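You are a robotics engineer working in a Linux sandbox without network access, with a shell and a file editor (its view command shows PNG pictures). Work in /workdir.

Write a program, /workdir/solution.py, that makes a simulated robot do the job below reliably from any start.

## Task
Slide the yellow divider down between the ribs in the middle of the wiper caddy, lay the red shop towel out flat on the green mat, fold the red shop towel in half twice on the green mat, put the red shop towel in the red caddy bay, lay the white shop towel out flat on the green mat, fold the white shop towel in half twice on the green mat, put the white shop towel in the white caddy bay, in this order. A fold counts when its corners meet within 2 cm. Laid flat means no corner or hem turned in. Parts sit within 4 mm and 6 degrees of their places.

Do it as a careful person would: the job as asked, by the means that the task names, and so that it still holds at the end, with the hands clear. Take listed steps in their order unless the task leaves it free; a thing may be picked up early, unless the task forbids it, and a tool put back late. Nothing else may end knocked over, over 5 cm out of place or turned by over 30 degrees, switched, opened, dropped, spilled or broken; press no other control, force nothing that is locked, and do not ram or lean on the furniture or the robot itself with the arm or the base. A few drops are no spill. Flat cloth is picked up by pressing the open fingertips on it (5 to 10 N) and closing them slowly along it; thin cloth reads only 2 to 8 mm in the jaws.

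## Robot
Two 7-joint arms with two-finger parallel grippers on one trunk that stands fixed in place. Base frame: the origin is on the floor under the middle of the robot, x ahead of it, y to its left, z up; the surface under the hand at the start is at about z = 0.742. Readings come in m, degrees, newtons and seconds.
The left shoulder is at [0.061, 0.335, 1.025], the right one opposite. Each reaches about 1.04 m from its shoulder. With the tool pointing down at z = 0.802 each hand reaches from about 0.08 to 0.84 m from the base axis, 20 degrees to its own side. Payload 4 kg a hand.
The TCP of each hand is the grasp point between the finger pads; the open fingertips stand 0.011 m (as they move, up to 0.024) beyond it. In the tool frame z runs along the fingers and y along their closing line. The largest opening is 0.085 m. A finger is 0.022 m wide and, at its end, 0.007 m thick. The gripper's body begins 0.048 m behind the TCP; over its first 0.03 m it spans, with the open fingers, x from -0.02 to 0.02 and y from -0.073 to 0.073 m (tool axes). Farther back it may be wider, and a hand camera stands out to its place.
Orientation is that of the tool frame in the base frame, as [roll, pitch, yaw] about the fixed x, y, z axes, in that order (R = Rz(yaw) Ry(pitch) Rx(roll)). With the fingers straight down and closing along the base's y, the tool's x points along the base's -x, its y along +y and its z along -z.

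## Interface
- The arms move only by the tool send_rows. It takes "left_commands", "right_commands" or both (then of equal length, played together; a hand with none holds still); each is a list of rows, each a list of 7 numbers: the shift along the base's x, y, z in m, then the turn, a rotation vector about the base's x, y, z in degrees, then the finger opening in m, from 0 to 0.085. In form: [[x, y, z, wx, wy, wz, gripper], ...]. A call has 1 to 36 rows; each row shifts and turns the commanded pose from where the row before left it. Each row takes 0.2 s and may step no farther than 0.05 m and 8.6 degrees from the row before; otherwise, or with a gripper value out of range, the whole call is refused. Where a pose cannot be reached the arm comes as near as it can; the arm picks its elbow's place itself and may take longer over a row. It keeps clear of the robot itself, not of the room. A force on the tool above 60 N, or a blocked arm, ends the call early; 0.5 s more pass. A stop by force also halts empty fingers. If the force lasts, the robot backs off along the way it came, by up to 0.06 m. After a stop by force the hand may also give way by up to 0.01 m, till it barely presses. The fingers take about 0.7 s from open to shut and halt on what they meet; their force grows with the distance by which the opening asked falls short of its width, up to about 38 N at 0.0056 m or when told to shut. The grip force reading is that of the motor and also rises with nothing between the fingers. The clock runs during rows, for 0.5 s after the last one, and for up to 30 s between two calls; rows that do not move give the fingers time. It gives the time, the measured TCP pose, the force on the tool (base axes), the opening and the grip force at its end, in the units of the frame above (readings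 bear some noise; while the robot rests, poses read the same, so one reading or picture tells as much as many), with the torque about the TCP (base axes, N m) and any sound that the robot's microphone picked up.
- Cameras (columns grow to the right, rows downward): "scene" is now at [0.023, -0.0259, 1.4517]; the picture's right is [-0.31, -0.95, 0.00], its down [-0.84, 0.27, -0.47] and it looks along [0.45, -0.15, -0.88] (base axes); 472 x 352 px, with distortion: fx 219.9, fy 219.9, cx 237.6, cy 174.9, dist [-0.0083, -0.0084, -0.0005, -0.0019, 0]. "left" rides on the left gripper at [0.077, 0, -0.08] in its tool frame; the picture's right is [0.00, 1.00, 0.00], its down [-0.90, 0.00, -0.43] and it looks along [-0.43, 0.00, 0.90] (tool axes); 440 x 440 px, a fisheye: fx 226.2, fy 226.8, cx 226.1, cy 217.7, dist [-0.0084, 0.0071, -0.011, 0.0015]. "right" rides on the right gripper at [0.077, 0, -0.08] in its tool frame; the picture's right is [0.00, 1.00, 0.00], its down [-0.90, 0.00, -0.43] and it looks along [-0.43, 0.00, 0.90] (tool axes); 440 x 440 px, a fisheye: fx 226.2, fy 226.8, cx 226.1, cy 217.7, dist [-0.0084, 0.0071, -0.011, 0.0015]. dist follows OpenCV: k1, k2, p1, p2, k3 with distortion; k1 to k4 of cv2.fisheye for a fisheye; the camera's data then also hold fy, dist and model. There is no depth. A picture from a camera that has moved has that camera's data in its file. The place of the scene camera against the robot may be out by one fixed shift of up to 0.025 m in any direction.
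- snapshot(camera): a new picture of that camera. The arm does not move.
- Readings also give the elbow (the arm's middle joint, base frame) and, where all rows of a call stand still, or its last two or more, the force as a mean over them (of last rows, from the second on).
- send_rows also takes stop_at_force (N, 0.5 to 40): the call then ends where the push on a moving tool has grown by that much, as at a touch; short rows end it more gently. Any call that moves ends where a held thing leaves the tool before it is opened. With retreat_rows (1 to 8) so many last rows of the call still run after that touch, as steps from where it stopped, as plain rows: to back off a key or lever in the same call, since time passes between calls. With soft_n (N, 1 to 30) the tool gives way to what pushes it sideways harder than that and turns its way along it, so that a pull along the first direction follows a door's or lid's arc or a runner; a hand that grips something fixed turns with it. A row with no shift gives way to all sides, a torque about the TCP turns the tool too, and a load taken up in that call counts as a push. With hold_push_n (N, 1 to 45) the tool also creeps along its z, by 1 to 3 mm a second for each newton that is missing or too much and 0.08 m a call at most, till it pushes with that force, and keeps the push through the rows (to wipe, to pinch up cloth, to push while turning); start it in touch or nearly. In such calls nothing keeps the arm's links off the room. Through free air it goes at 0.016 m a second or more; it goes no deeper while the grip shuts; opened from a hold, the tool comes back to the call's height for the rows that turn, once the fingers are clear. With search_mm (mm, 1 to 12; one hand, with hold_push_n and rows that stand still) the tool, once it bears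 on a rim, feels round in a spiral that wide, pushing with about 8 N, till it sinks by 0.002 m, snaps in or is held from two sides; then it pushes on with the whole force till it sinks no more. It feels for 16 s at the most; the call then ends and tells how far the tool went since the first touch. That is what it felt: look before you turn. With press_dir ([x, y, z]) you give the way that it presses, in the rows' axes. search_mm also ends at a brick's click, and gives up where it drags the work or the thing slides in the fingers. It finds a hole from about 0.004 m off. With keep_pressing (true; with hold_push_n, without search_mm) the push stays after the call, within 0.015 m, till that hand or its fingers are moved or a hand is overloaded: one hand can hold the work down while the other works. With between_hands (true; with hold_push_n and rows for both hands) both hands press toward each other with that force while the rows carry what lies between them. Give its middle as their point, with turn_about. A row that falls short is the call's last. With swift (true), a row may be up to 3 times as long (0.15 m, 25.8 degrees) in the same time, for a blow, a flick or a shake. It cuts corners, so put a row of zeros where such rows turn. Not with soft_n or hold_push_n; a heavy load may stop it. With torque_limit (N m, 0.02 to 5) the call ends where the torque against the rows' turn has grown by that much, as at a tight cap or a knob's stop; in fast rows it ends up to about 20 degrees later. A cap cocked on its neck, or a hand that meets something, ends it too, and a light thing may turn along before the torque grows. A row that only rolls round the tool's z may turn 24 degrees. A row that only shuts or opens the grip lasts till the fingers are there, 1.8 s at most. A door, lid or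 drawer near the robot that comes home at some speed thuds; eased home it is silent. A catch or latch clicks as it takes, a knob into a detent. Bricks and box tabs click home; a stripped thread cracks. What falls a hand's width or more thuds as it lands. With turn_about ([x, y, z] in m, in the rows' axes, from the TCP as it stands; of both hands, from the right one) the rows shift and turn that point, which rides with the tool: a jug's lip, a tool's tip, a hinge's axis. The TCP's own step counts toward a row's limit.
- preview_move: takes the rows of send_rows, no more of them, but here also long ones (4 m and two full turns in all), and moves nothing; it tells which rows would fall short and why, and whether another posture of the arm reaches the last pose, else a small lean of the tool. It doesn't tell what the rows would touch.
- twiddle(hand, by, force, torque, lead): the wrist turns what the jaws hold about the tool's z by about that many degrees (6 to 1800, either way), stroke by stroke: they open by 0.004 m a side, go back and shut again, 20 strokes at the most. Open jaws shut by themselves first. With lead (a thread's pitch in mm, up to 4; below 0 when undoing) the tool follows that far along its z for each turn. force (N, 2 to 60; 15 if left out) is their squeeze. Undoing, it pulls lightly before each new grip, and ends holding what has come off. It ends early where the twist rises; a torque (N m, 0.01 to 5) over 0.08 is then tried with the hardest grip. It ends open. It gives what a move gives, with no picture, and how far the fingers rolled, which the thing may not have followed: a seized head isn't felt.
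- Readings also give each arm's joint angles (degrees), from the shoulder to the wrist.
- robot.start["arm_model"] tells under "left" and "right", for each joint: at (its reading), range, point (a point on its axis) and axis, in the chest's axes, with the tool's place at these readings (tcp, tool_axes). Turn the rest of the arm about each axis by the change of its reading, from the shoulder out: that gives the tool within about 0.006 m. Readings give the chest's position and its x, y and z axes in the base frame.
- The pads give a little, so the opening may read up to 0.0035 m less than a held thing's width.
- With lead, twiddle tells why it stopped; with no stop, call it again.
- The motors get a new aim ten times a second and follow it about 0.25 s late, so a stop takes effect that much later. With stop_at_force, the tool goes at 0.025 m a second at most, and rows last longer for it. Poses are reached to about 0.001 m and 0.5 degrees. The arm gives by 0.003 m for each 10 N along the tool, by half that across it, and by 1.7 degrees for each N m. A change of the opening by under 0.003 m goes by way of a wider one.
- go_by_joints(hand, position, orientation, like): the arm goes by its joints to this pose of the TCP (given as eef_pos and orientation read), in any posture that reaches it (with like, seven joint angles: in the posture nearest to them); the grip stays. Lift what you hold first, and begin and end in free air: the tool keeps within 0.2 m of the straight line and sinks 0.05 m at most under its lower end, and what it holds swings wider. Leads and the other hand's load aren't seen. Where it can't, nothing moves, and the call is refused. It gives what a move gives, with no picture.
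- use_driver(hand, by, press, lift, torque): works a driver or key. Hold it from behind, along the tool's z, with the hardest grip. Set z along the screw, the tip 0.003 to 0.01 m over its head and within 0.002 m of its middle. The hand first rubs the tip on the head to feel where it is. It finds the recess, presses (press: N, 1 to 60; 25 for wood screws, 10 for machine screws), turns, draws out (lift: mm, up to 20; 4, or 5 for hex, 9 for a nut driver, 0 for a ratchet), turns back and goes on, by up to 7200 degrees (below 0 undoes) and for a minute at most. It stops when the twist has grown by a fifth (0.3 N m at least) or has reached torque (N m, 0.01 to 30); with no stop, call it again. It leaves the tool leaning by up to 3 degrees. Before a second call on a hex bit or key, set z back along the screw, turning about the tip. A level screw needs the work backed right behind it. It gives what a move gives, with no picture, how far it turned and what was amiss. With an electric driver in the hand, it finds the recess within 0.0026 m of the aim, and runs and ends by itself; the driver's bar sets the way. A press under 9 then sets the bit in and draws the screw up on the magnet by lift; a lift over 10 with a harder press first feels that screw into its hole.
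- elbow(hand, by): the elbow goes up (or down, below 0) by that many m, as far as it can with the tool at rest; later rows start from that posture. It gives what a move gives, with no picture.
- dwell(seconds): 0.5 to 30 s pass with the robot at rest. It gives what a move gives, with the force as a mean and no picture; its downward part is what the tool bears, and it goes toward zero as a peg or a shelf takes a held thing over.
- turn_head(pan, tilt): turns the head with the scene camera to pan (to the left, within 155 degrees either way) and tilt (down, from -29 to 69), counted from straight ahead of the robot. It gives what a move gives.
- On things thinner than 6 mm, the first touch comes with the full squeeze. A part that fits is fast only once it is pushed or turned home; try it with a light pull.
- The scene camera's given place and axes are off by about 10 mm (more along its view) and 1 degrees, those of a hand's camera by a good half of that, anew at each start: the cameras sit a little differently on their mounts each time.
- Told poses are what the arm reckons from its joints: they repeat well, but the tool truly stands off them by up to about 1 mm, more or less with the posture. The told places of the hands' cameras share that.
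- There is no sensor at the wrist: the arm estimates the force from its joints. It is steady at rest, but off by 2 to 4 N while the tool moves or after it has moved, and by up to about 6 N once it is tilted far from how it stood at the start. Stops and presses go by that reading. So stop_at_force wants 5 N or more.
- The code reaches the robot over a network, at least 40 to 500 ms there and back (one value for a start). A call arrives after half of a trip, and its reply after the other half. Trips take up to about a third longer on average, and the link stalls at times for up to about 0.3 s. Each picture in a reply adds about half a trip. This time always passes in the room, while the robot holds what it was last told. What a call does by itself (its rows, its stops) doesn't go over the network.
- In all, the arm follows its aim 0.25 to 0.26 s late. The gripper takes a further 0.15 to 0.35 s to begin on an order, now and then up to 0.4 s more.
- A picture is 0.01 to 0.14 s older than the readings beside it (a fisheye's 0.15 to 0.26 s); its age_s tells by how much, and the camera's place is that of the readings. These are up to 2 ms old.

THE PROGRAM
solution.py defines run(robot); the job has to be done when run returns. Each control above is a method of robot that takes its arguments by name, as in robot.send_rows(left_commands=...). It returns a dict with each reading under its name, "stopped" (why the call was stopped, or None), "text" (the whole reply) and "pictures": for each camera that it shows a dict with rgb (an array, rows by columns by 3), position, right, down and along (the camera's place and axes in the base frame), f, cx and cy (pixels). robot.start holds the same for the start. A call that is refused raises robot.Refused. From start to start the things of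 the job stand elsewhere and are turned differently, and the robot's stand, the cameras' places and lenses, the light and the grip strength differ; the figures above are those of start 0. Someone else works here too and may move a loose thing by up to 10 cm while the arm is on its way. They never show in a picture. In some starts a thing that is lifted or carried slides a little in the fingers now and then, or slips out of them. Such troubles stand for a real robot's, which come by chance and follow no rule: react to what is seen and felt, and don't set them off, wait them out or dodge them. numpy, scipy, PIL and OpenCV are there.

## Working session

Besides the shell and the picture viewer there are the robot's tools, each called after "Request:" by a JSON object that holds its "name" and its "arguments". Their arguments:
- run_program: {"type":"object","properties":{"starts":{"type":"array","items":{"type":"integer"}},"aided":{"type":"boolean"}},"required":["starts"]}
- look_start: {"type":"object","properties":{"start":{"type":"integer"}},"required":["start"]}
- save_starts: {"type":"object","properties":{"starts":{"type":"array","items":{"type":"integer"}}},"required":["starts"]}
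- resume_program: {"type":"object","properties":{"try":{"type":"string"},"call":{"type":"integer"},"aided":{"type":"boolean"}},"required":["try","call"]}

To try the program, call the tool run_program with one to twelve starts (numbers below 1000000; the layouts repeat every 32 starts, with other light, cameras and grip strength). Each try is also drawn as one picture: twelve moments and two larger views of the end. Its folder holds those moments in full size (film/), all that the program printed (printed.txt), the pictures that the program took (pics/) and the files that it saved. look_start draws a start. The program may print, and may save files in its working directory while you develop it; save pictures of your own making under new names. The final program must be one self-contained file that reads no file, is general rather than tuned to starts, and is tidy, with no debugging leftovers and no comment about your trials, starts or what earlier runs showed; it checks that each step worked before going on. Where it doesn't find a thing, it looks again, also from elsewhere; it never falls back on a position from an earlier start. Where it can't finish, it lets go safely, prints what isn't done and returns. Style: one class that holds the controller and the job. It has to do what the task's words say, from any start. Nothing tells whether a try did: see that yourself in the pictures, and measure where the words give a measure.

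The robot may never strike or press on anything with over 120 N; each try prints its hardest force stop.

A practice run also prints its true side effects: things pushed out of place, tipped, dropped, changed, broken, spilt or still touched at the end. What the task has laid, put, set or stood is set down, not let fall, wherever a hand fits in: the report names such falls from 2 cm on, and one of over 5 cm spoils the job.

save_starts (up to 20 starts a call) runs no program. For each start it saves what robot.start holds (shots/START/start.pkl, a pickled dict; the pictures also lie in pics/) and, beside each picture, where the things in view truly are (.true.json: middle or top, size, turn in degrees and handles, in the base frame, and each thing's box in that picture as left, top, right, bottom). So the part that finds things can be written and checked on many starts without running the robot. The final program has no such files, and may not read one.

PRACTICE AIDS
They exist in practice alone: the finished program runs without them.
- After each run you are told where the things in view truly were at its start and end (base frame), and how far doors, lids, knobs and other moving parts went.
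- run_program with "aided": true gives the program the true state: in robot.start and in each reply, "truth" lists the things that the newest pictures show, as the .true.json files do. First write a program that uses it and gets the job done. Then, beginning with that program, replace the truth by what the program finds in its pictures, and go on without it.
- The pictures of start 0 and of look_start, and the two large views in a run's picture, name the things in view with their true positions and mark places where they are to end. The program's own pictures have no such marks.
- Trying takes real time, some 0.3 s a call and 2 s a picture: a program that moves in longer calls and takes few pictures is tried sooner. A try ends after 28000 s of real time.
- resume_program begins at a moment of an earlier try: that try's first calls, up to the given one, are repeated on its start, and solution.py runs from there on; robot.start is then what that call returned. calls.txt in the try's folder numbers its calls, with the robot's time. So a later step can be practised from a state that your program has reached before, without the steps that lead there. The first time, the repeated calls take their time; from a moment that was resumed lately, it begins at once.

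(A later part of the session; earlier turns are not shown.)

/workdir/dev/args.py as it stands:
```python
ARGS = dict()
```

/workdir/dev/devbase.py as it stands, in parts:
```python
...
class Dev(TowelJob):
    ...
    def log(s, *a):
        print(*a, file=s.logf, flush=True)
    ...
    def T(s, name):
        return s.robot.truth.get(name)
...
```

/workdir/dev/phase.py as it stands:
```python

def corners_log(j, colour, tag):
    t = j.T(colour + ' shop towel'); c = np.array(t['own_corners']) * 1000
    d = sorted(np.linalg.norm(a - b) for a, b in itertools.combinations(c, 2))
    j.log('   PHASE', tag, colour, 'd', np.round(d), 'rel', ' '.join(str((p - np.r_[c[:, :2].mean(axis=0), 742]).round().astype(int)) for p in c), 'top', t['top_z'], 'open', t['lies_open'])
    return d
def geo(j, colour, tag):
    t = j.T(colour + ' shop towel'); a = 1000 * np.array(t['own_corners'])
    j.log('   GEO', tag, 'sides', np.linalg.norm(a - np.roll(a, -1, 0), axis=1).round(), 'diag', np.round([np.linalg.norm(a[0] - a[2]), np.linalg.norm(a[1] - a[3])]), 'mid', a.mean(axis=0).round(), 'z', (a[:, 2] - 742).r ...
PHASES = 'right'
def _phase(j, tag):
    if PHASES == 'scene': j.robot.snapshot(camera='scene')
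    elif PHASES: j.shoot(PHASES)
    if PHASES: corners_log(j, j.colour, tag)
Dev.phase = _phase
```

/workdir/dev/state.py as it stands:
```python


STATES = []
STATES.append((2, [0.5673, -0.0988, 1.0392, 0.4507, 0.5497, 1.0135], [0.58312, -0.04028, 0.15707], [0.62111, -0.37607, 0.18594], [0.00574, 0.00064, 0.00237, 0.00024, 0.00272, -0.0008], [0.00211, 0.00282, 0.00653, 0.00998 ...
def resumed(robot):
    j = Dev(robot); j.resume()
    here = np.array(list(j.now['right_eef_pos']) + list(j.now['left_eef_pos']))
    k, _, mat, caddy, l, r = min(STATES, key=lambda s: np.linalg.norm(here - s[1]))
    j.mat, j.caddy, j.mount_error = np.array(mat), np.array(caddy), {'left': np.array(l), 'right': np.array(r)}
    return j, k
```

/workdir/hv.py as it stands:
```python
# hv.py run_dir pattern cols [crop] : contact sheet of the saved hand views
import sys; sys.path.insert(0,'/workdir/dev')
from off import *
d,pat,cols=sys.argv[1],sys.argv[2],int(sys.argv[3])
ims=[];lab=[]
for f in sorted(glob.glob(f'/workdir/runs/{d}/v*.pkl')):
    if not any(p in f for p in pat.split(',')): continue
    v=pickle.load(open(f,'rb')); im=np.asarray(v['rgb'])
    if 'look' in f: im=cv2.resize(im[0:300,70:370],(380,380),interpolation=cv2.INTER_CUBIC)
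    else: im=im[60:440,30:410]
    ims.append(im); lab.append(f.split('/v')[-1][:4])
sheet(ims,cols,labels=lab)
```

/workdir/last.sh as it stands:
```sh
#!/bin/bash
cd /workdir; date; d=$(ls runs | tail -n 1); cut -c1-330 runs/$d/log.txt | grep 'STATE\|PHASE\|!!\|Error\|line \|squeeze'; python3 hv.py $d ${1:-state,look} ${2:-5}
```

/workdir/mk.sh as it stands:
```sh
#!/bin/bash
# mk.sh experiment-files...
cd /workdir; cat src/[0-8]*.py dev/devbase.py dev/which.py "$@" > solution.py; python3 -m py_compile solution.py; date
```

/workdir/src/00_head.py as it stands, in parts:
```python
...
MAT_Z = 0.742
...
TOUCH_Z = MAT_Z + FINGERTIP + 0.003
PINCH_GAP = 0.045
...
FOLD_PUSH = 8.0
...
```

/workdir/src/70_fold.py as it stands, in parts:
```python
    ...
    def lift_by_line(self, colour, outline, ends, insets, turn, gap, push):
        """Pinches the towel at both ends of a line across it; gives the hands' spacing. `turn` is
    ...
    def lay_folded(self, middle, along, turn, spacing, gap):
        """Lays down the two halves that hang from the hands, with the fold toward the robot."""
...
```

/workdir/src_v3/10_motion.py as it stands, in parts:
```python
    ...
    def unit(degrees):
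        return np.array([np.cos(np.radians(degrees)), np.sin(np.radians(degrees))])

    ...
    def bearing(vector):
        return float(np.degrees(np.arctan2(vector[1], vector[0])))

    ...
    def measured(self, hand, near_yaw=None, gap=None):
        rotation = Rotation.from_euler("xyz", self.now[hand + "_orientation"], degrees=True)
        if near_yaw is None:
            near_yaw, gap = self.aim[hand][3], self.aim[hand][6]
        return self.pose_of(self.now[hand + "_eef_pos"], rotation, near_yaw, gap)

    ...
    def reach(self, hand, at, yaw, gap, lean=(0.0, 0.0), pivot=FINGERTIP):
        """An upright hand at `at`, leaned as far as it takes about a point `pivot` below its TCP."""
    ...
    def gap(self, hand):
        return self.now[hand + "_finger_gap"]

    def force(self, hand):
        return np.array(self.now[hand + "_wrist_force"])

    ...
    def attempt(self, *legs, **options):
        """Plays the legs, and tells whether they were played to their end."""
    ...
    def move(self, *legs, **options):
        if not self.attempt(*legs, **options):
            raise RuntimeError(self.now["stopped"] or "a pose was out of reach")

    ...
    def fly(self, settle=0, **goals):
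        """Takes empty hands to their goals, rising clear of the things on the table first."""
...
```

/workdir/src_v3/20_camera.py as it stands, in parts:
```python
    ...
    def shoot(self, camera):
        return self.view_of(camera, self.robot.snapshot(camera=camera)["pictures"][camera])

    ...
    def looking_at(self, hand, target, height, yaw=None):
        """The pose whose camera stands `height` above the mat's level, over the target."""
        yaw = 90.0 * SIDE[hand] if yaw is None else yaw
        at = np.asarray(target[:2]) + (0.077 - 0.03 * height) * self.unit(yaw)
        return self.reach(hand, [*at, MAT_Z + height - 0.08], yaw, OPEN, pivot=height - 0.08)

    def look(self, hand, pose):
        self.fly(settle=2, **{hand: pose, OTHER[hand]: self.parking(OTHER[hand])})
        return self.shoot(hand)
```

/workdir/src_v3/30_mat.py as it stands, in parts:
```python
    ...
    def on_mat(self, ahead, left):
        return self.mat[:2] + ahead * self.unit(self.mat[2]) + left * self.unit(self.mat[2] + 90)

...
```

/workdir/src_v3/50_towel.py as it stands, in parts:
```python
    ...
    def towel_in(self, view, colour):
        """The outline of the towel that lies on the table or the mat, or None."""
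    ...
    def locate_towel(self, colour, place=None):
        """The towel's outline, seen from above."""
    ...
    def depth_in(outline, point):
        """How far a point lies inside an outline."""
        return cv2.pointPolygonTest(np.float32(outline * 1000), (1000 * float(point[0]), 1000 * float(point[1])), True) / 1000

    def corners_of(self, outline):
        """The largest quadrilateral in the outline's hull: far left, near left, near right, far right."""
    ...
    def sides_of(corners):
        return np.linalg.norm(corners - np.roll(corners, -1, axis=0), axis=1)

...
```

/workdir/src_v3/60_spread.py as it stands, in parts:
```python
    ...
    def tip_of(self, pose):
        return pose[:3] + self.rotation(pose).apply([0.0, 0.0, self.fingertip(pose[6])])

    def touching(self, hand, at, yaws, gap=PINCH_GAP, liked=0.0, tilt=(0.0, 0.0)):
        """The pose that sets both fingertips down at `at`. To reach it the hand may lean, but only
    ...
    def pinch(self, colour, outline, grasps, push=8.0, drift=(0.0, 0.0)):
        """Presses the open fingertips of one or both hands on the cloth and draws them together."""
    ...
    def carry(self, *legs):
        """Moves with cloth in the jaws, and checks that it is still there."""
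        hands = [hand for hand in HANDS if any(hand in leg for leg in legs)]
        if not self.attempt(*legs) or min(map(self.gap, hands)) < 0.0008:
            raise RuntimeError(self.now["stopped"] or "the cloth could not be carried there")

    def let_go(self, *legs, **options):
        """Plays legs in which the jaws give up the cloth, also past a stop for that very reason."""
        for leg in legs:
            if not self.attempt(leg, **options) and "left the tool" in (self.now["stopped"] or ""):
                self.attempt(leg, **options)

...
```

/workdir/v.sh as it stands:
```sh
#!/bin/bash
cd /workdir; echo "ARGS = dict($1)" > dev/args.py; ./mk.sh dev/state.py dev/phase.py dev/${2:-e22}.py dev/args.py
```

View /workdir/pics/m.png

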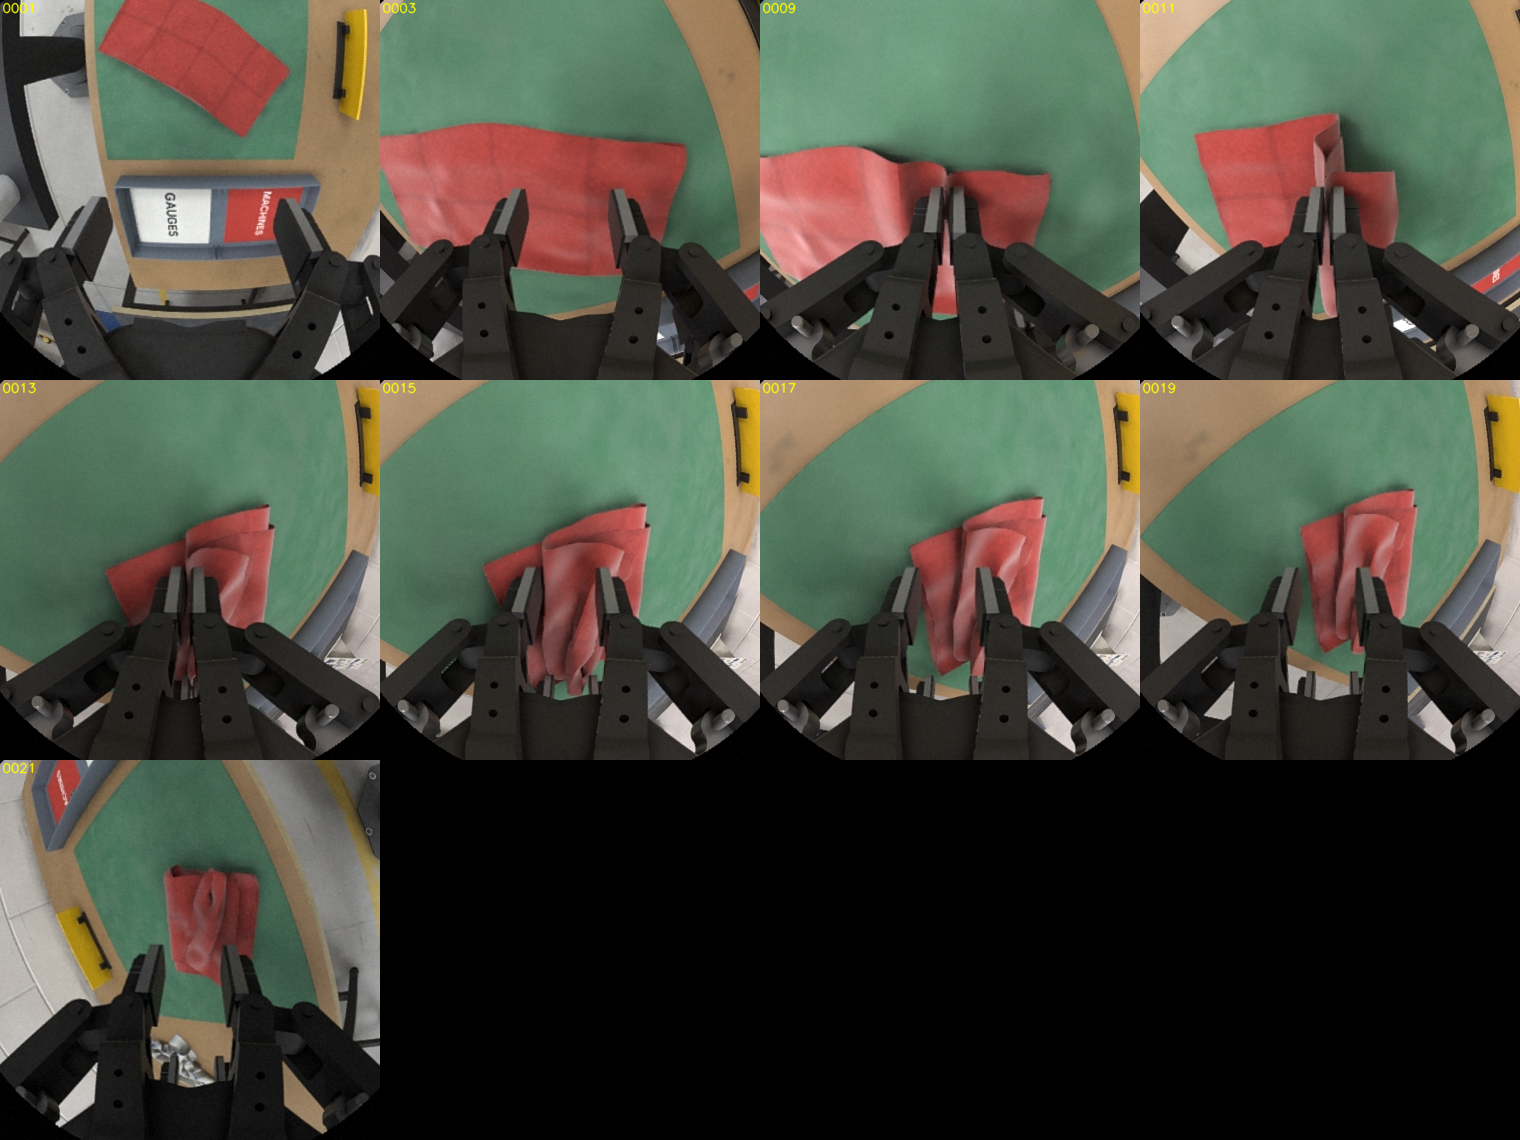

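```bash
cd /workdir; cat > dev/e26.py <<'E'

def classic(j, colour, o, gap=0.045, beyond=0.006, push=12.0, aside=0.0, tilt=35.0, short=0.04, apex=0.085, lean0=3.0, open_to=0.04, drift=True, end_h=0.012, hand='right', turn=-90):
    c = j.corners_of(o)
    c = min((np.roll(c, -k, axis=0) for k in range(4)), key=lambda c: (c[2] + c[3] - c[0] - c[1]) @ -j.unit(147))
    if (c[0] - c[1]) @ j.unit(57) < 0: c = c[[1, 0, 3, 2]]
    along = j.bearing(c[0] - c[1]); heading = j.unit(along + 90)
    along2 = j.bearing(c[3] - c[2]); heading2 = j.unit(along2 + 90)
    j.log('STATE along', along, along2, j.sides_of(c))
    def state(tag):
        j.shoot(hand)
        a = np.array(j.T(colour + ' shop towel')['own_corners'])
        u, v = 1000 * (a[:, :2] - c[3]) @ heading2, 1000 * (a[:, :2] - c[3]) @ j.unit(along2)
        l = j.tip_of(j.measured(hand))
        d = max(np.linalg.norm(p - q) for p, q in itertools.combinations(a, 2))
        j.log('  STATE', tag, 'head', u.round(), 'out', v.round(), 'z', (1000 * a[:, 2] - 742).round(), 'max %.0f' % (1000 * d), 'tip', np.round([1000 * (l[:2] - c[3]) @ heading2, 1000 * (l[:2] - c[3]) @ j.unit(along2), 1000 * l[2] - 742]), 'gaps %.1f' % (1000 * j.gap(hand)))
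    edge = (c[0] + c[1]) / 2 + aside * j.unit(along)
    edge = edge - j.depth_in(o, edge) * heading if abs(j.depth_in(o, edge)) < 0.006 else edge
    at = edge + (gap / 2 - beyond) * heading
    grasp = j.touching(hand, at, [along - 90 + turn], gap, tilt=-lean0 * heading)
    end = (c[2] + c[3]) / 2 + aside * j.unit(along2) - short * heading2
    j.pinch(colour, o, {hand: grasp}, push, (gap / 2 - 0.003) * heading * drift)
    start = j.tip_of(j.aim[hand])[:2]
    state('pinched')
    def poses(s, height, lean, opening=0.0, more=0.0):
        a = along + s * (along2 - along)
        return {hand: j.reach(hand, [*(start + s * (end - start) + more * heading2), TOUCH_Z + height], a - 90 + turn, opening, lean * j.unit(a + 90))}
    j.carry({**poses(0.04, 0.025, 0), 'step': 0.01}, {**poses(0.2, 0.7 * apex, 0), 'step': 0.015}, {**poses(0.45, apex, 5), 'step': 0.015})
    state('top')
    j.carry({**poses(0.62, 0.9 * apex, 0.5 * tilt), 'step': 0.015}, {**poses(0.85, 0.55 * apex, 0.85 * tilt), 'step': 0.015}, {**poses(1.0, end_h, tilt), 'step': 0.01})
    state('laid')
    j.let_go({**poses(1.0, end_h + 0.008, tilt, open_to), 'rows': 4, 'ramp': True})
    state('opened')
    j.let_go({**poses(1.0, end_h + 0.012, tilt, open_to, 0.03), 'step': 0.008})
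    state('drawn')
    j.let_go({**poses(1.0, end_h + 0.05, tilt - 10, open_to, 0.05), 'step': 0.01})
    state('out')

def run(robot):
    j, k = resumed(robot)
    j.colour = colour = 'red'
    j.log('STATE', ARGS)
    try:
        o = j.towel_in(j.shoot('right'), colour)
        classic(j, colour, o, **ARGS)
        j.look('right', j.looking_at('right', j.on_mat(-0.05, 0.03), 0.25)); corners_log(j, colour, 'F2')
    except Exception:
        j.log(traceback.format_exc())
E
./v.sh "" e26
```

```text
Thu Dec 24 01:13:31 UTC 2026
```

Request:
{"name": "resume_program", "arguments": {"try": "032_start2", "call": 112, "aided": true}}

```text
start 2: the program ran to its end; ended at 306 s after 19 calls; force stops 0; side effects: none; picture: runs/041_start2/film.png
truly, at the start (base frame, m): yellow divider middle [0.848, -0.038, 0.774], turned -89.0 degrees; red shop towel middle [0.525, 0.362, 0.754], its own corners [[0.45, 0.425, 0.747], [0.475, 0.34, 0.766], [0.622, 0.301, 0.741], [0.58, 0.447, 0.741]], 27% lying open; green mat top [0.583, -0.04, 0.742], turned -90.0 degrees; red caddy bay top [0.72, -0.375, 0.744], turned -90.0 degrees; white shop towel middle [0.758, 0.326, 0.751], its own corners [[0.697, 0.214, 0.742], [0.844, 0.247, 0.741], [0.828, 0.402, 0.74], [0.708, 0.394, 0.759]], 33% lying open; white caddy bay top [0.52, -0.375, 0.744], turned -90.0 degrees; wiper caddy middle [0.62, -0.375, 0.762], turned -90.0 degrees
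truly, at the end (base frame, m): yellow divider middle [0.848, -0.038, 0.774], turned -89.0 degrees; red shop towel middle [0.515, -0.016, 0.749], its own corners [[0.493, 0.08, 0.743], [0.504, 0.065, 0.75], [0.492, 0.078, 0.745], [0.495, 0.082, 0.745]], 26% lying open; green mat top [0.583, -0.04, 0.742], turned -90.0 degrees; red caddy bay top [0.72, -0.375, 0.744], turned -90.0 degrees; white shop towel middle [0.758, 0.326, 0.751], its own corners [[0.701, 0.207, 0.741], [0.844, 0.247, 0.741], [0.828, 0.402, 0.74], [0.707, 0.394, 0.76]], 34% lying open; white caddy bay top [0.52, -0.375, 0.744], turned -90.0 degrees; wiper caddy middle [0.62, -0.375, 0.762], turned -90.0 degrees; divider rest middle [0.848, -0.038, 0.751], turned -89.0 degrees
```

```bash
cd /workdir; ./last.sh state,look,still 4
```

```text
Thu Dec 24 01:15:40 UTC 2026
STATE {}
STATE along 58.425243045485566 59.36535000318892 [0.1454 0.292  0.1433 0.2943]
[5] t=291.3 squeeze<pinch | r12 [0.6699, -0.1144, 0.7674] F=[3.0, -0.4, 11.8] gap=4.3 g=24.6 j7=33
[6] t=292.2 let_go<squeeze | r2 [0.6676, -0.1133, 0.7675] F=[3.1, -1.1, 7.8] gap=2.3 g=17.0 j7=33
  STATE pinched head [ -13. -289. -294.  -13.] out [ -1. -23. -24.  -0.] z [1. 1. 1. 2.] max 282 tip [-260.  -79.    2.] gaps 2.3
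  STATE top head [ -13. -207. -191.  -13.] out [ -1. -33. -16.  -0.] z [ 1. 62. 83.  2.] max 206 tip [-158.  -77.   79.] gaps 2.3
  STATE laid head [-13. -40. -15. -13.] out [ -1. -10.  -5.  -0.] z [1. 8. 8. 3.] max 29 tip [-40. -71.  15.] gaps 2.3
  STATE opened head [-13. -30. -13. -13.] out [ -1. -10.  -4.  -0.] z [1. 8. 4. 3.] max 21 tip [-39. -71.  25.] gaps 40.3
  STATE drawn head [-13. -30. -13. -13.] out [-1. -9. -4.  1.] z [1. 8. 3. 3.] max 20 tip [ -9. -71.  29.] gaps 40.3
  STATE out head [-13. -30. -13. -13.] out [-1. -9. -4.  1.] z [1. 8. 3. 3.] max 20 tip [ 10. -70.  67.] gaps 40.3
   PHASE F2 red d [ 3.  3.  5. 18. 20. 20.] rel [-3  4  1] [  8 -11   8] [-4  2  3] [-1  6  3] top 0.77 open 0.26
```

View /workdir/pics/m.png

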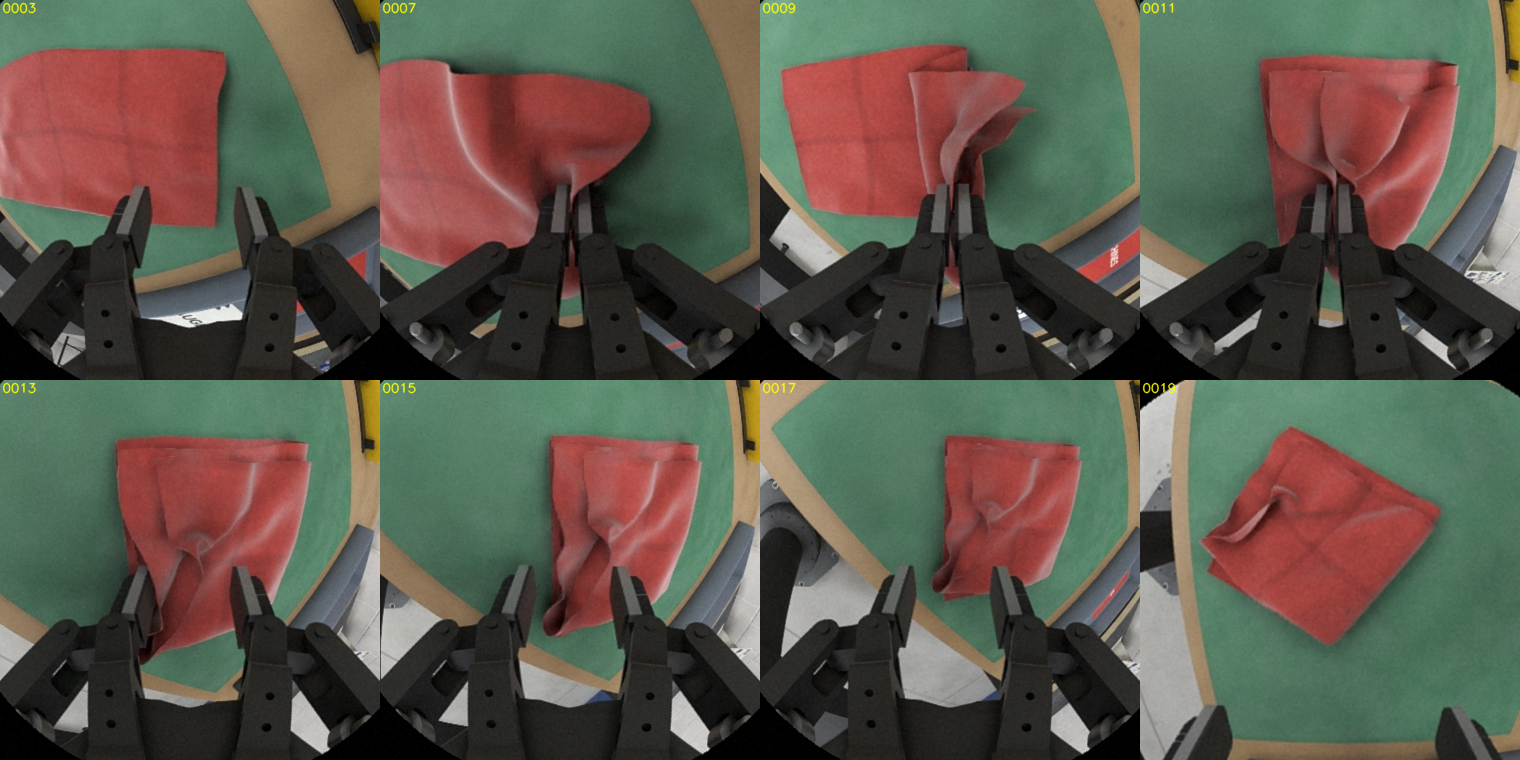

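```bash
cd /workdir; cat > dev/e27.py <<'E'

def run(robot):
    j, k = resumed(robot)
    j.colour = colour = 'red'
    global PHASES
    PHASES = None
    try:
        o = j.towel_in(j.shoot('right'), colour)
        far_left, near_left, near_right, far_right = j.corners_of(o)
        ends = (far_left + near_left) / 2, (far_right + near_right) / 2
        spacing = j.lift_by_line(colour, o, ends, (0.014, 0.014), 90, PINCH_GAP, FOLD_PUSH)
        place = j.on_mat(-0.04, 0.0)
        j.lay_folded(place, j.mat[2] + 90, 90, spacing + 0.007, PINCH_GAP)
        o = j.locate_towel(colour, place); corners_log(j, colour, 'F1')
        j.log('STATE', j.corners_of(o).round(4).tolist())
        j.robot.dwell(seconds=0.5)
    except Exception:
        j.log(traceback.format_exc())
E
./v.sh "" e27; grep -n "^\[9[5-9]\]\|^\[10[0-2]\]" runs/032_start2/log.txt | cut -c1-150; sed -n 95,102p runs/032_start2/calls.txt | cut -c1-150
```

```text
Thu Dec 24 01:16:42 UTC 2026
95 246.7 s send_rows
96 249.2 s send_rows
97 250.8 s send_rows
98 254.8 s send_rows
99 254.8 s snapshot
100 258.7 s send_rows
101 258.8 s snapshot
102 260.6 s send_rows
```

Request:
{"name": "resume_program", "arguments": {"try": "032_start2", "call": 98, "aided": true}}

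```text
start 2: the program ran to its end; ended at 290 s after 15 calls; force stops 0; side effects: none; picture: runs/042_start2/film.png
truly, at the start (base frame, m): yellow divider middle [0.848, -0.038, 0.774], turned -89.0 degrees; red shop towel middle [0.525, 0.362, 0.754], its own corners [[0.45, 0.425, 0.747], [0.475, 0.34, 0.766], [0.622, 0.301, 0.741], [0.58, 0.447, 0.741]], 27% lying open; green mat top [0.583, -0.04, 0.742], turned -90.0 degrees; red caddy bay top [0.72, -0.375, 0.744], turned -90.0 degrees; white shop towel middle [0.758, 0.326, 0.751], its own corners [[0.697, 0.214, 0.742], [0.844, 0.247, 0.741], [0.828, 0.402, 0.74], [0.708, 0.394, 0.759]], 33% lying open; white caddy bay top [0.52, -0.375, 0.744], turned -90.0 degrees; wiper caddy middle [0.62, -0.375, 0.762], turned -90.0 degrees
truly, at the end (base frame, m): yellow divider middle [0.848, -0.038, 0.774], turned -89.0 degrees; red shop towel middle [0.55, -0.036, 0.744], its own corners [[0.615, 0.115, 0.743], [0.617, -0.184, 0.743], [0.618, -0.183, 0.743], [0.619, 0.114, 0.743]], 51% lying open; green mat top [0.583, -0.04, 0.742], turned -90.0 degrees; red caddy bay top [0.72, -0.375, 0.744], turned -90.0 degrees; white shop towel middle [0.758, 0.326, 0.751], its own corners [[0.701, 0.207, 0.741], [0.844, 0.247, 0.741], [0.828, 0.402, 0.74], [0.707, 0.394, 0.76]], 34% lying open; white caddy bay top [0.52, -0.375, 0.744], turned -90.0 degrees; wiper caddy middle [0.62, -0.375, 0.762], turned -90.0 degrees; divider rest middle [0.848, -0.038, 0.751], turned -89.0 degrees
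```

```bash
cd /workdir; ./last.sh state,look,still,run 4; tail -5 runs/042_start2/calls.txt | cut -c1-200
```

```text
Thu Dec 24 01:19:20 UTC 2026
[4] t=260.6 pinch<lift_by_line | l6 [0.5726, 0.0912, 0.7662] F=[-0.2, 0.3, 0.8] gap=45.2 g=0.2 j7=53 | r6 [0.5779, -0.1751, 0.7661] F=[-1.3, -0.4, -2.1] gap=45.2 g=0.1 j7=60
[5] t=270.4 squeeze<pinch | l13 [0.5736, 0.0894, 0.7684] F=[-0.3, 0.1, 8.7] gap=4.0 g=5.6 j7=52 | r13 [0.5802, -0.1736, 0.7675] F=[-1.2, 0.0, 7.9] gap=1.6 g=42.1 j7=60
[6] t=271.3 let_go<squeeze | l2 [0.5734, 0.0896, 0.7685] F=[1.0, -1.6, 2.4] gap=3.6 g=5.0 j7=52 | r2 [0.58, -0.1737, 0.7676] F=[-1.6, 1.4, 2.1] gap=1.6 g=42.1 j7=60
[7] t=273.4 squeeze<pinch | l4 [0.5708, 0.092, 0.7686] F=[-0.5, -2.0, 2.0] gap=2.0 g=28.7 j7=52
[8] t=274.8 carry<lift_by_line | l4 [0.5701, 0.093, 0.8463] F=[-0.5, 0.9, -1.6] gap=2.0 g=27.8 j7=54 | r4 [0.5774, -0.1749, 0.8452] F=[-1.4, -1.4, -3.3] gap=1.6 g=42.0 j7=62
   PHASE F1 red d [  1.   4. 297. 298. 298. 299.] rel [ -2 150   1] [   0 -150    1] [   1 -148    1] [  2 148   1] top 0.758 open 0.51
STATE [[0.618, 0.1102], [0.4847, 0.1043], [0.4784, -0.1735], [0.6174, -0.1814]]
109 282.6 s send_rows
110 284.2 s send_rows
111 288.2 s send_rows
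112 288.3 s snapshot
113 289.6 s dwell
```

View /workdir/pics/m.png

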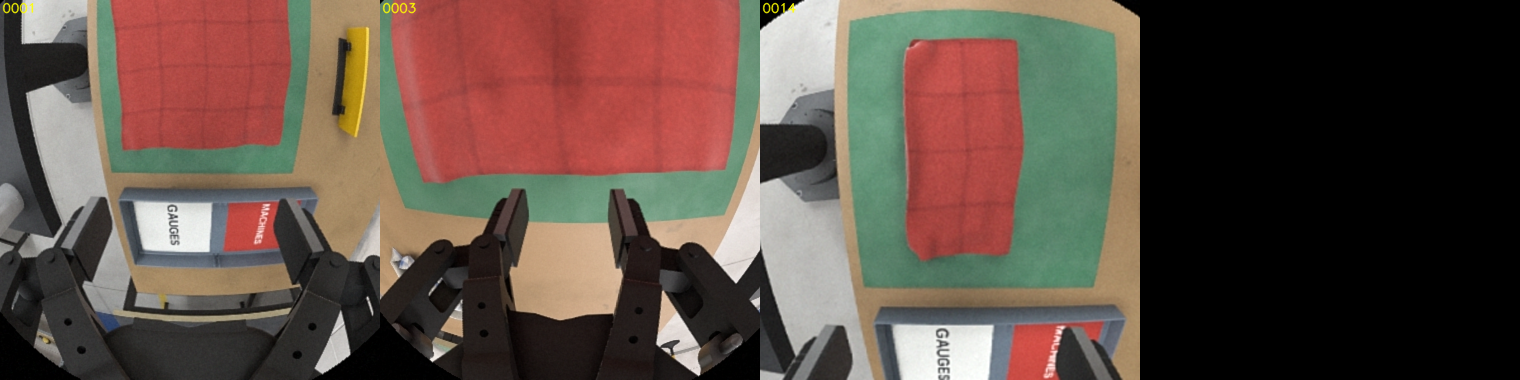

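```bash
cd /workdir; cat > dev/e28.py <<'E'

def classic(j, colour, o, gap=0.045, beyond=0.006, push=12.0, aside=0.05, tilt=35.0, short=0.04, apex=0.085, lean0=3.0, open_to=0.04, drift=1.0, end_h=0.012, hand='right', turn=-90, twist=0.0, over=0.0):
    still, _, near, corner = j.corners_of(o)
    way = j.bearing(still - corner); heading = j.unit(way); out = j.unit(way - 90)
    j.log('STATE way', way, j.sides_of(j.corners_of(o)))
    def state(tag):
        j.shoot(hand)
        a = np.array(j.T(colour + ' shop towel')['own_corners'])
        u, v = 1000 * (a[:, :2] - still) @ heading, 1000 * (a[:, :2] - still) @ out
        l = j.tip_of(j.measured(hand))
        d = max(np.linalg.norm(p - q) for p, q in itertools.combinations(a, 2))
        j.log('  STATE', tag, 'head', u.round(), 'out', v.round(), 'z', (1000 * a[:, 2] - 742).round(), 'max %.0f' % (1000 * d), 'tip', np.round([1000 * (l[:2] - still) @ heading, 1000 * (l[:2] - still) @ out, 1000 * l[2] - 742]), 'gap %.1f' % (1000 * j.gap(hand)))
    edge = corner + aside * j.unit(j.bearing(near - corner))
    edge = edge - j.depth_in(o, edge) * heading
    at = edge + (gap / 2 - beyond) * heading
    grasp = j.touching(hand, at, [way - 180 + turn + twist], gap, tilt=-lean0 * heading)
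    end = still + ((edge - corner) @ out + over) * out - short * heading
    j.pinch(colour, o, {hand: grasp}, push, (gap / 2 - 0.003) * heading * drift)
    start = j.tip_of(j.aim[hand])[:2]
    state('pinched')
    def poses(s, height, lean, opening=0.0, more=0.0):
        return {hand: j.reach(hand, [*(start + s * (end - start) + more * heading), TOUCH_Z + height], way - 180 + turn + twist * (1 - 2 * s), opening, lean * heading)}
    j.carry({**poses(0.04, 0.025, 0), 'step': 0.01}, {**poses(0.2, 0.7 * apex, 0), 'step': 0.015}, {**poses(0.45, apex, tilt / 7), 'step': 0.015})
    state('top')
    j.carry({**poses(0.62, 0.9 * apex, 0.5 * tilt), 'step': 0.015}, {**poses(0.85, 0.55 * apex, 0.85 * tilt), 'step': 0.015}, {**poses(1.0, end_h, tilt), 'step': 0.01})
    state('laid')
    j.let_go({**poses(1.0, end_h + 0.008, tilt, open_to), 'rows': 4, 'ramp': True})
    state('opened')
    j.let_go({**poses(1.0, end_h + 0.012, tilt, open_to, 0.03), 'step': 0.008}, {**poses(1.0, end_h + 0.05, tilt - 10, open_to, 0.045), 'step': 0.01})
    state('out')

def run(robot):
    j, k = resumed(robot)
    j.colour = colour = 'red'
    j.log('STATE', ARGS)
    try:
        o = j.towel_in(j.shoot('right'), colour)
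        classic(j, colour, o, **ARGS)
        j.look('right', j.looking_at('right', j.on_mat(-0.04, 0.07), 0.22)); corners_log(j, colour, 'F2')
    except Exception:
        j.log(traceback.format_exc())
E
cat > last.sh <<'E'
#!/bin/bash
cd /workdir; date; d=$(ls runs | tail -n 1); echo $d; cut -c1-330 runs/$d/log.txt | grep 'STATE\|PHASE\|!!\|Error\|line '; python3 hv.py $d ${1:-state,look} ${2:-6}; cp pics/m.png pics/$d.png
E
cat > stack.py <<'E'
import sys,glob,cv2,numpy as np
fs=sorted(glob.glob('/workdir/pics/0*_start*.png'))[-int(sys.argv[1]):]
ims=[cv2.imread(f) for f in fs]; w=max(i.shape[1] for i in ims)
W=np.vstack([np.pad(i,((0,0),(0,w-i.shape[1]),(0,0))) for i in ims])
s=min(1,1700/w); cv2.imwrite('/workdir/pics/m.png',cv2.resize(W,None,fx=s,fy=s,interpolation=cv2.INTER_AREA)); print(fs)
E
./v.sh "aside=0.045" e28
```

```text
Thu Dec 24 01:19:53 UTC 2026
```

Request:
{"name": "resume_program", "arguments": {"try": "042_start2", "call": 113, "aided": true}}

```text
start 2: the program ran to its end; ended at 316 s after 18 calls; force stops 0; side effects: none; picture: runs/043_start2/film.png
truly, at the start (base frame, m): yellow divider middle [0.848, -0.038, 0.774], turned -89.0 degrees; red shop towel middle [0.525, 0.362, 0.754], its own corners [[0.45, 0.425, 0.747], [0.475, 0.34, 0.766], [0.622, 0.301, 0.741], [0.58, 0.447, 0.741]], 27% lying open; green mat top [0.583, -0.04, 0.742], turned -90.0 degrees; red caddy bay top [0.72, -0.375, 0.744], turned -90.0 degrees; white shop towel middle [0.758, 0.326, 0.751], its own corners [[0.697, 0.214, 0.742], [0.844, 0.247, 0.741], [0.828, 0.402, 0.74], [0.708, 0.394, 0.759]], 33% lying open; white caddy bay top [0.52, -0.375, 0.744], turned -90.0 degrees; wiper caddy middle [0.62, -0.375, 0.762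], turned -90.0 degrees
truly, at the end (base frame, m): yellow divider middle [0.848, -0.038, 0.774], turned -89.0 degrees; red shop towel middle [0.559, 0.004, 0.748], its own corners [[0.617, 0.109, 0.743], [0.644, -0.121, 0.744], [0.606, 0.099, 0.754], [0.623, 0.107, 0.743]], 35% lying open; green mat top [0.583, -0.04, 0.742], turned -90.0 degrees; red caddy bay top [0.72, -0.375, 0.744], turned -90.0 degrees; white shop towel middle [0.758, 0.326, 0.751], its own corners [[0.701, 0.207, 0.741], [0.844, 0.247, 0.741], [0.828, 0.402, 0.74], [0.707, 0.394, 0.76]], 34% lying open; white caddy bay top [0.52, -0.375, 0.744], turned -90.0 degrees; divider rest middle [0.848, -0.038, 0.751], turned -89.0 degrees; wiper caddy middle [0.62, -0.375, 0.762], turned -90.0 degrees
```

```bash
cd /workdir; ./last.sh; ./v.sh "aside=0.07" e28
```

```text
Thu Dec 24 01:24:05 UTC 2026
043_start2
STATE {'aside': 0.045}
STATE way 89.8856925666151 [0.1333 0.2804 0.1391 0.2912]
  STATE pinched head [  -1. -289. -263.   -3.] out [-1. -7. -7.  5.] z [ 1.  7. 34.  1.] max 288 tip [-258.  -42.    6.] gap 3.2
  STATE top head [  -1. -291. -163.   -3.] out [ -1.  -3. -10.   5.] z [  1.   7. 110.   1.] max 290 tip [-160.  -45.   82.] gap 1.6
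  STATE laid head [  -1. -231.  -29.   -3.] out [ -1.  27. -16.   5.] z [ 1.  2. 48.  1.] max 232 tip [-40. -45.  15.] gap 1.6
  STATE opened head [  -1. -231.  -14.   -3.] out [ -1.  27. -10.   5.] z [ 1.  2. 15.  1.] max 232 tip [-39. -45.  25.] gap 40.3
  STATE out head [  -1. -231.  -11.   -3.] out [ -1.  27. -12.   5.] z [ 1.  2. 12.  1.] max 232 tip [  5. -45.  68.] gap 40.3
   PHASE F2 red d [  6.  18.  22. 223. 229. 232.] rel [-6 60  1] [  22 -170    2] [-16  50  12] [ 0 58  1] top 0.775 open 0.35
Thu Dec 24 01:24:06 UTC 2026
```

Request:
{"name": "resume_program", "arguments": {"try": "042_start2", "call": 113, "aided": true}}

```text
start 2: the program ran to its end; ended at 315 s after 18 calls; force stops 0; side effects: none; picture: runs/044_start2/film.png
truly, at the start (base frame, m): yellow divider middle [0.848, -0.038, 0.774], turned -89.0 degrees; red shop towel middle [0.525, 0.362, 0.754], its own corners [[0.45, 0.425, 0.747], [0.475, 0.34, 0.766], [0.622, 0.301, 0.741], [0.58, 0.447, 0.741]], 27% lying open; green mat top [0.583, -0.04, 0.742], turned -90.0 degrees; red caddy bay top [0.72, -0.375, 0.744], turned -90.0 degrees; white shop towel middle [0.758, 0.326, 0.751], its own corners [[0.697, 0.214, 0.742], [0.844, 0.247, 0.741], [0.828, 0.402, 0.74], [0.708, 0.394, 0.759]], 33% lying open; white caddy bay top [0.52, -0.375, 0.744], turned -90.0 degrees; wiper caddy middle [0.62, -0.375, 0.762], turned -90.0 degrees
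truly, at the end (base frame, m): yellow divider middle [0.848, -0.038, 0.774], turned -89.0 degrees; red shop towel middle [0.548, 0.04, 0.748], its own corners [[0.615, 0.108, 0.743], [0.612, 0.11, 0.752], [0.602, 0.123, 0.75], [0.621, 0.105, 0.743]], 26% lying open; green mat top [0.583, -0.04, 0.742], turned -90.0 degrees; red caddy bay top [0.72, -0.375, 0.744], turned -90.0 degrees; white shop towel middle [0.758, 0.326, 0.751], its own corners [[0.701, 0.207, 0.741], [0.844, 0.247, 0.741], [0.828, 0.402, 0.74], [0.707, 0.394, 0.76]], 34% lying open; white caddy bay top [0.52, -0.375, 0.744], turned -90.0 degrees; divider rest middle [0.848, -0.038, 0.751], turned -89.0 degrees; wiper caddy middle [0.62, -0.375, 0.762], turned -90.0 degrees
```

```bash
cd /workdir; ./last.sh; ./v.sh "aside=0.022" e28
```

```text
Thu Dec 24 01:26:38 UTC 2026
044_start2
STATE {'aside': 0.07}
STATE way 89.8888714879467 [0.1338 0.2783 0.1393 0.2913]
  STATE pinched head [  -2. -293. -279.   -4.] out [ -3. -20. -23.   2.] z [ 1.  1. 40.  1.] max 292 tip [-260.  -66.    2.] gap 2.0
  STATE top head [  -2. -193. -166.   -4.] out [ -3. -29. -22.   2.] z [  1.  67. 122.   1.] max 205 tip [-161.  -69.   83.] gap 2.0
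  STATE laid head [ -2. -62. -24.  -4.] out [ -3. -14. -27.   2.] z [ 1. 17. 55.  1.] max 64 tip [-39. -70.  15.] gap 2.0
  STATE opened head [ -2. -29.  10.  -5.] out [ -3.  -6. -19.   2.] z [ 1. 35. 18.  1.] max 44 tip [-38. -70.  24.] gap 40.0
  STATE out head [-2. -0. 13. -5.] out [ -3.  -6. -16.   3.] z [ 1. 10.  8.  1.] max 27 tip [  6. -70.  67.] gap 40.0
   PHASE F2 red d [ 7. 10. 14. 17. 21. 27.] rel [ 2 -4  1] [ 0 -2 10] [-10  12   8] [ 8 -6  1] top 0.778 open 0.26
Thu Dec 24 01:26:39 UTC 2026
```

Request:
{"name": "resume_program", "arguments": {"try": "042_start2", "call": 113, "aided": true}}

```text
start 2: the program ran to its end; ended at 315 s after 18 calls; force stops 0; side effects: none; picture: runs/045_start2/film.png
truly, at the start (base frame, m): yellow divider middle [0.848, -0.038, 0.774], turned -89.0 degrees; red shop towel middle [0.525, 0.362, 0.754], its own corners [[0.45, 0.425, 0.747], [0.475, 0.34, 0.766], [0.622, 0.301, 0.741], [0.58, 0.447, 0.741]], 27% lying open; green mat top [0.583, -0.04, 0.742], turned -90.0 degrees; red caddy bay top [0.72, -0.375, 0.744], turned -90.0 degrees; white shop towel middle [0.758, 0.326, 0.751], its own corners [[0.697, 0.214, 0.742], [0.844, 0.247, 0.741], [0.828, 0.402, 0.74], [0.708, 0.394, 0.759]], 33% lying open; white caddy bay top [0.52, -0.375, 0.744], turned -90.0 degrees; wiper caddy middle [0.62, -0.375, 0.762], turned -90.0 degrees
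truly, at the end (base frame, m): yellow divider middle [0.848, -0.038, 0.774], turned -89.0 degrees; red shop towel middle [0.562, 0.028, 0.749], its own corners [[0.618, 0.106, 0.743], [0.625, 0.08, 0.746], [0.606, 0.12, 0.745], [0.627, 0.099, 0.743]], 26% lying open; green mat top [0.583, -0.04, 0.742], turned -90.0 degrees; red caddy bay top [0.72, -0.375, 0.744], turned -90.0 degrees; white shop towel middle [0.758, 0.326, 0.751], its own corners [[0.701, 0.207, 0.741], [0.844, 0.247, 0.741], [0.828, 0.402, 0.74], [0.707, 0.394, 0.76]], 34% lying open; white caddy bay top [0.52, -0.375, 0.744], turned -90.0 degrees; divider rest middle [0.848, -0.038, 0.751], turned -89.0 degrees; wiper caddy middle [0.62, -0.375, 0.762], turned -90.0 degrees
```

```bash
cd /workdir; ./last.sh; python3 stack.py 3
```

```text
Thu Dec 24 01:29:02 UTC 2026
045_start2
STATE {'aside': 0.022}
STATE way 89.8904075208093 [0.1338 0.2784 0.1393 0.2913]
  STATE pinched head [  -4. -267. -265.  -12.] out [-0. -2.  7.  9.] z [ 1.  0. 30.  1.] max 263 tip [-260.  -19.    2.] gap 2.0
  STATE top head [  -4. -173. -160.  -12.] out [-0. -4.  5.  9.] z [  1.  81. 110.   1.] max 190 tip [-161.  -22.   82.] gap 2.0
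  STATE laid head [ -4. -45. -29. -11.] out [-0. -4. -1.  9.] z [ 1. 27. 46.  1.] max 51 tip [-40. -22.  15.] gap 2.0
  STATE opened head [ -4. -63. -12. -11.] out [-0. -5. -4.  9.] z [ 1. 42. 40.  1.] max 72 tip [-39. -22.  25.] gap 39.6
  STATE out head [ -4. -30.  10. -11.] out [ -0.   7. -12.   9.] z [1. 4. 3. 1.] max 44 tip [  6. -22.  67.] gap 39.6
   PHASE F2 red d [11. 19. 19. 27. 30. 44.] rel [-1  5  1] [  6 -21   4] [-13  19   3] [ 8 -2  1] top 0.782 open 0.26
['/workdir/pics/043_start2.png', '/workdir/pics/044_start2.png', '/workdir/pics/045_start2.png']
```

View /workdir/pics/m.png

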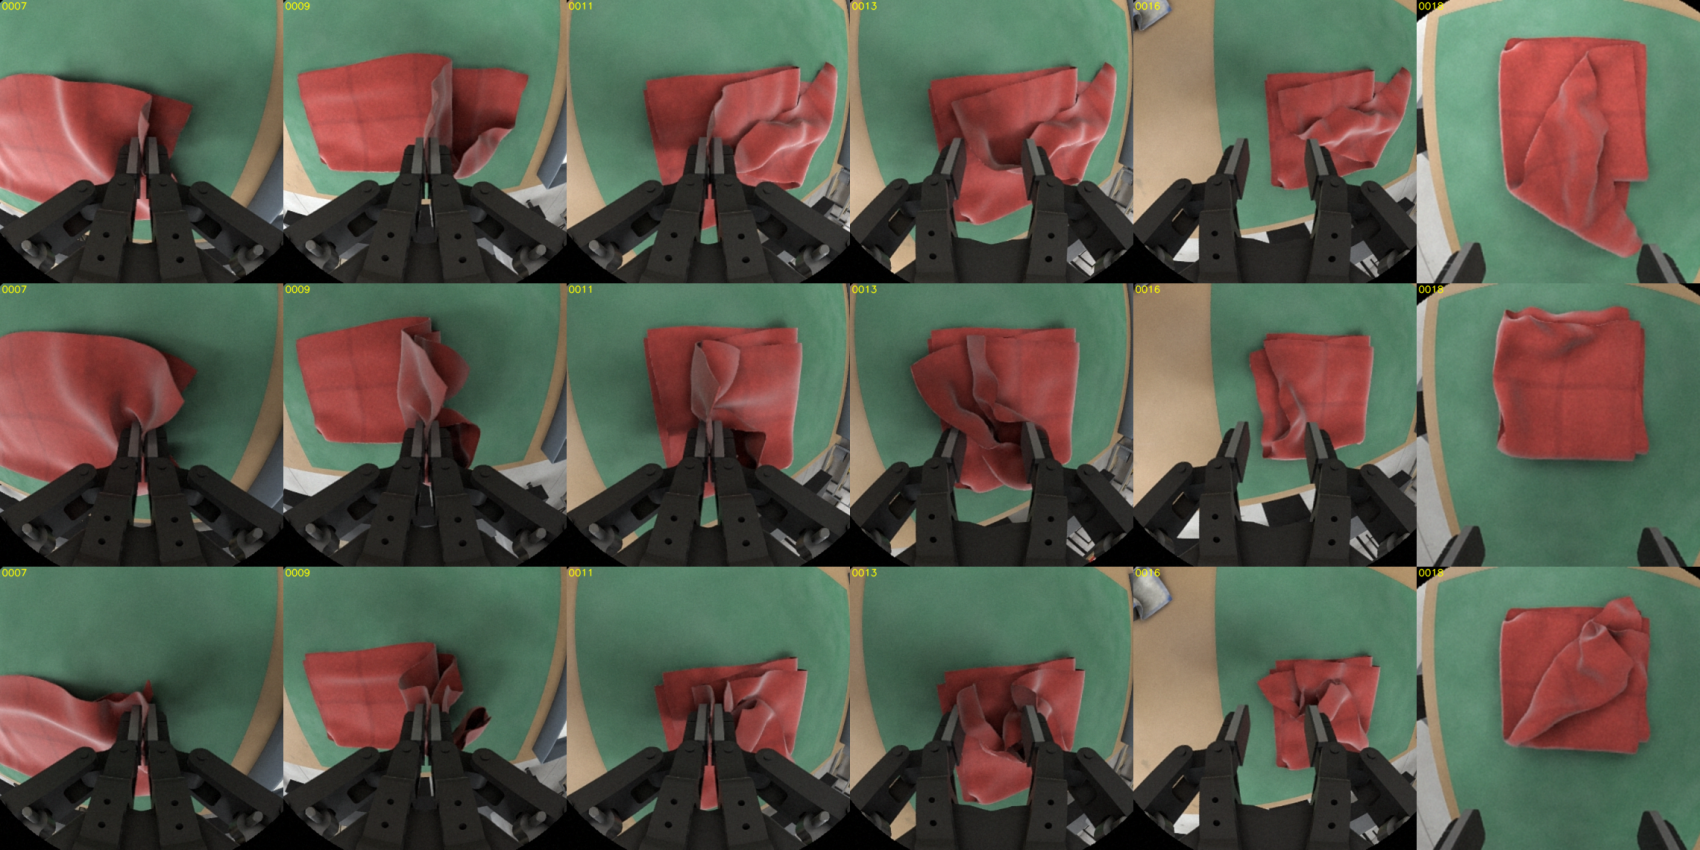

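```bash
cd /workdir; tail -2 runs/044_start2/calls.txt; cat > dev/e29.py <<'E'

def run(robot):
    j, k = resumed(robot)
    j.colour = colour = 'red'
    j.log('STATE', ARGS)
    h = 'right'
    ref = np.array([0.618, 0.110])
    def state(tag):
        j.shoot(h)
        a = np.array(j.T(colour + ' shop towel')['own_corners'])
        d = max(np.linalg.norm(p - q) for p, q in itertools.combinations(a, 2))
        l = j.tip_of(j.measured(h))
        j.log('  STATE', tag, 'head', (1000 * (a[:, 1] - ref[1])).round(), 'out', (1000 * (a[:, 0] - ref[0])).round(), 'z', (1000 * a[:, 2] - 742).round(), 'max %.0f' % (1000 * d), 'tip', (1000 * (l - [*ref, MAT_Z])).round(), 'F', j.force(h))
    def at(out, head, height=0.0):
        return {h: j.reach(h, [*(ref + [out, head]), TOUCH_Z + height], -135, 0.0)}
    def push(start, end, tag):
        def at(p, height=0.0): return {h: j.reach(h, [*(ref + p), TOUCH_Z + height], ARGS['yaw'], 0.0)}
        j.fly(**at(np.array(start), 0.02))
        j.move({**at(np.array(start), -0.002), 'step': 0.01})
        j.attempt({**at(np.array(start), -0.002), 'rows': 4}, hold_push_n=5)
        z = j.aim[h][2] - TOUCH_Z
        j.attempt({**at(np.array(end), z), 'step': 0.004}, {'rows': 2})
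        state(tag + ' pushed')
        back = np.array(end) + 0.3 * (np.array(start) - end)
        j.attempt({**at(back, z + 0.002), 'step': 0.005}, {**at(back, 0.03), 'step': 0.015})
        state(tag + ' left')
    try:
        state('start')
        push([-0.013, 0.036], [-0.013, 0.007 - ARGS['dy']], 'y')
        push([0.035, -0.014], [0.011 - ARGS['dx'], -0.014], 'x')
        j.look('right', j.looking_at('right', j.on_mat(-0.04, 0.07), 0.22)); corners_log(j, colour, 'F2')
    except Exception:
        j.log(traceback.format_exc())
E
./v.sh "yaw=-180, dy=0.008, dx=0.012" e29
```

```text
130 315.1 s send_rows
131 315.1 s snapshot
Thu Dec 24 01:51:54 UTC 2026
```

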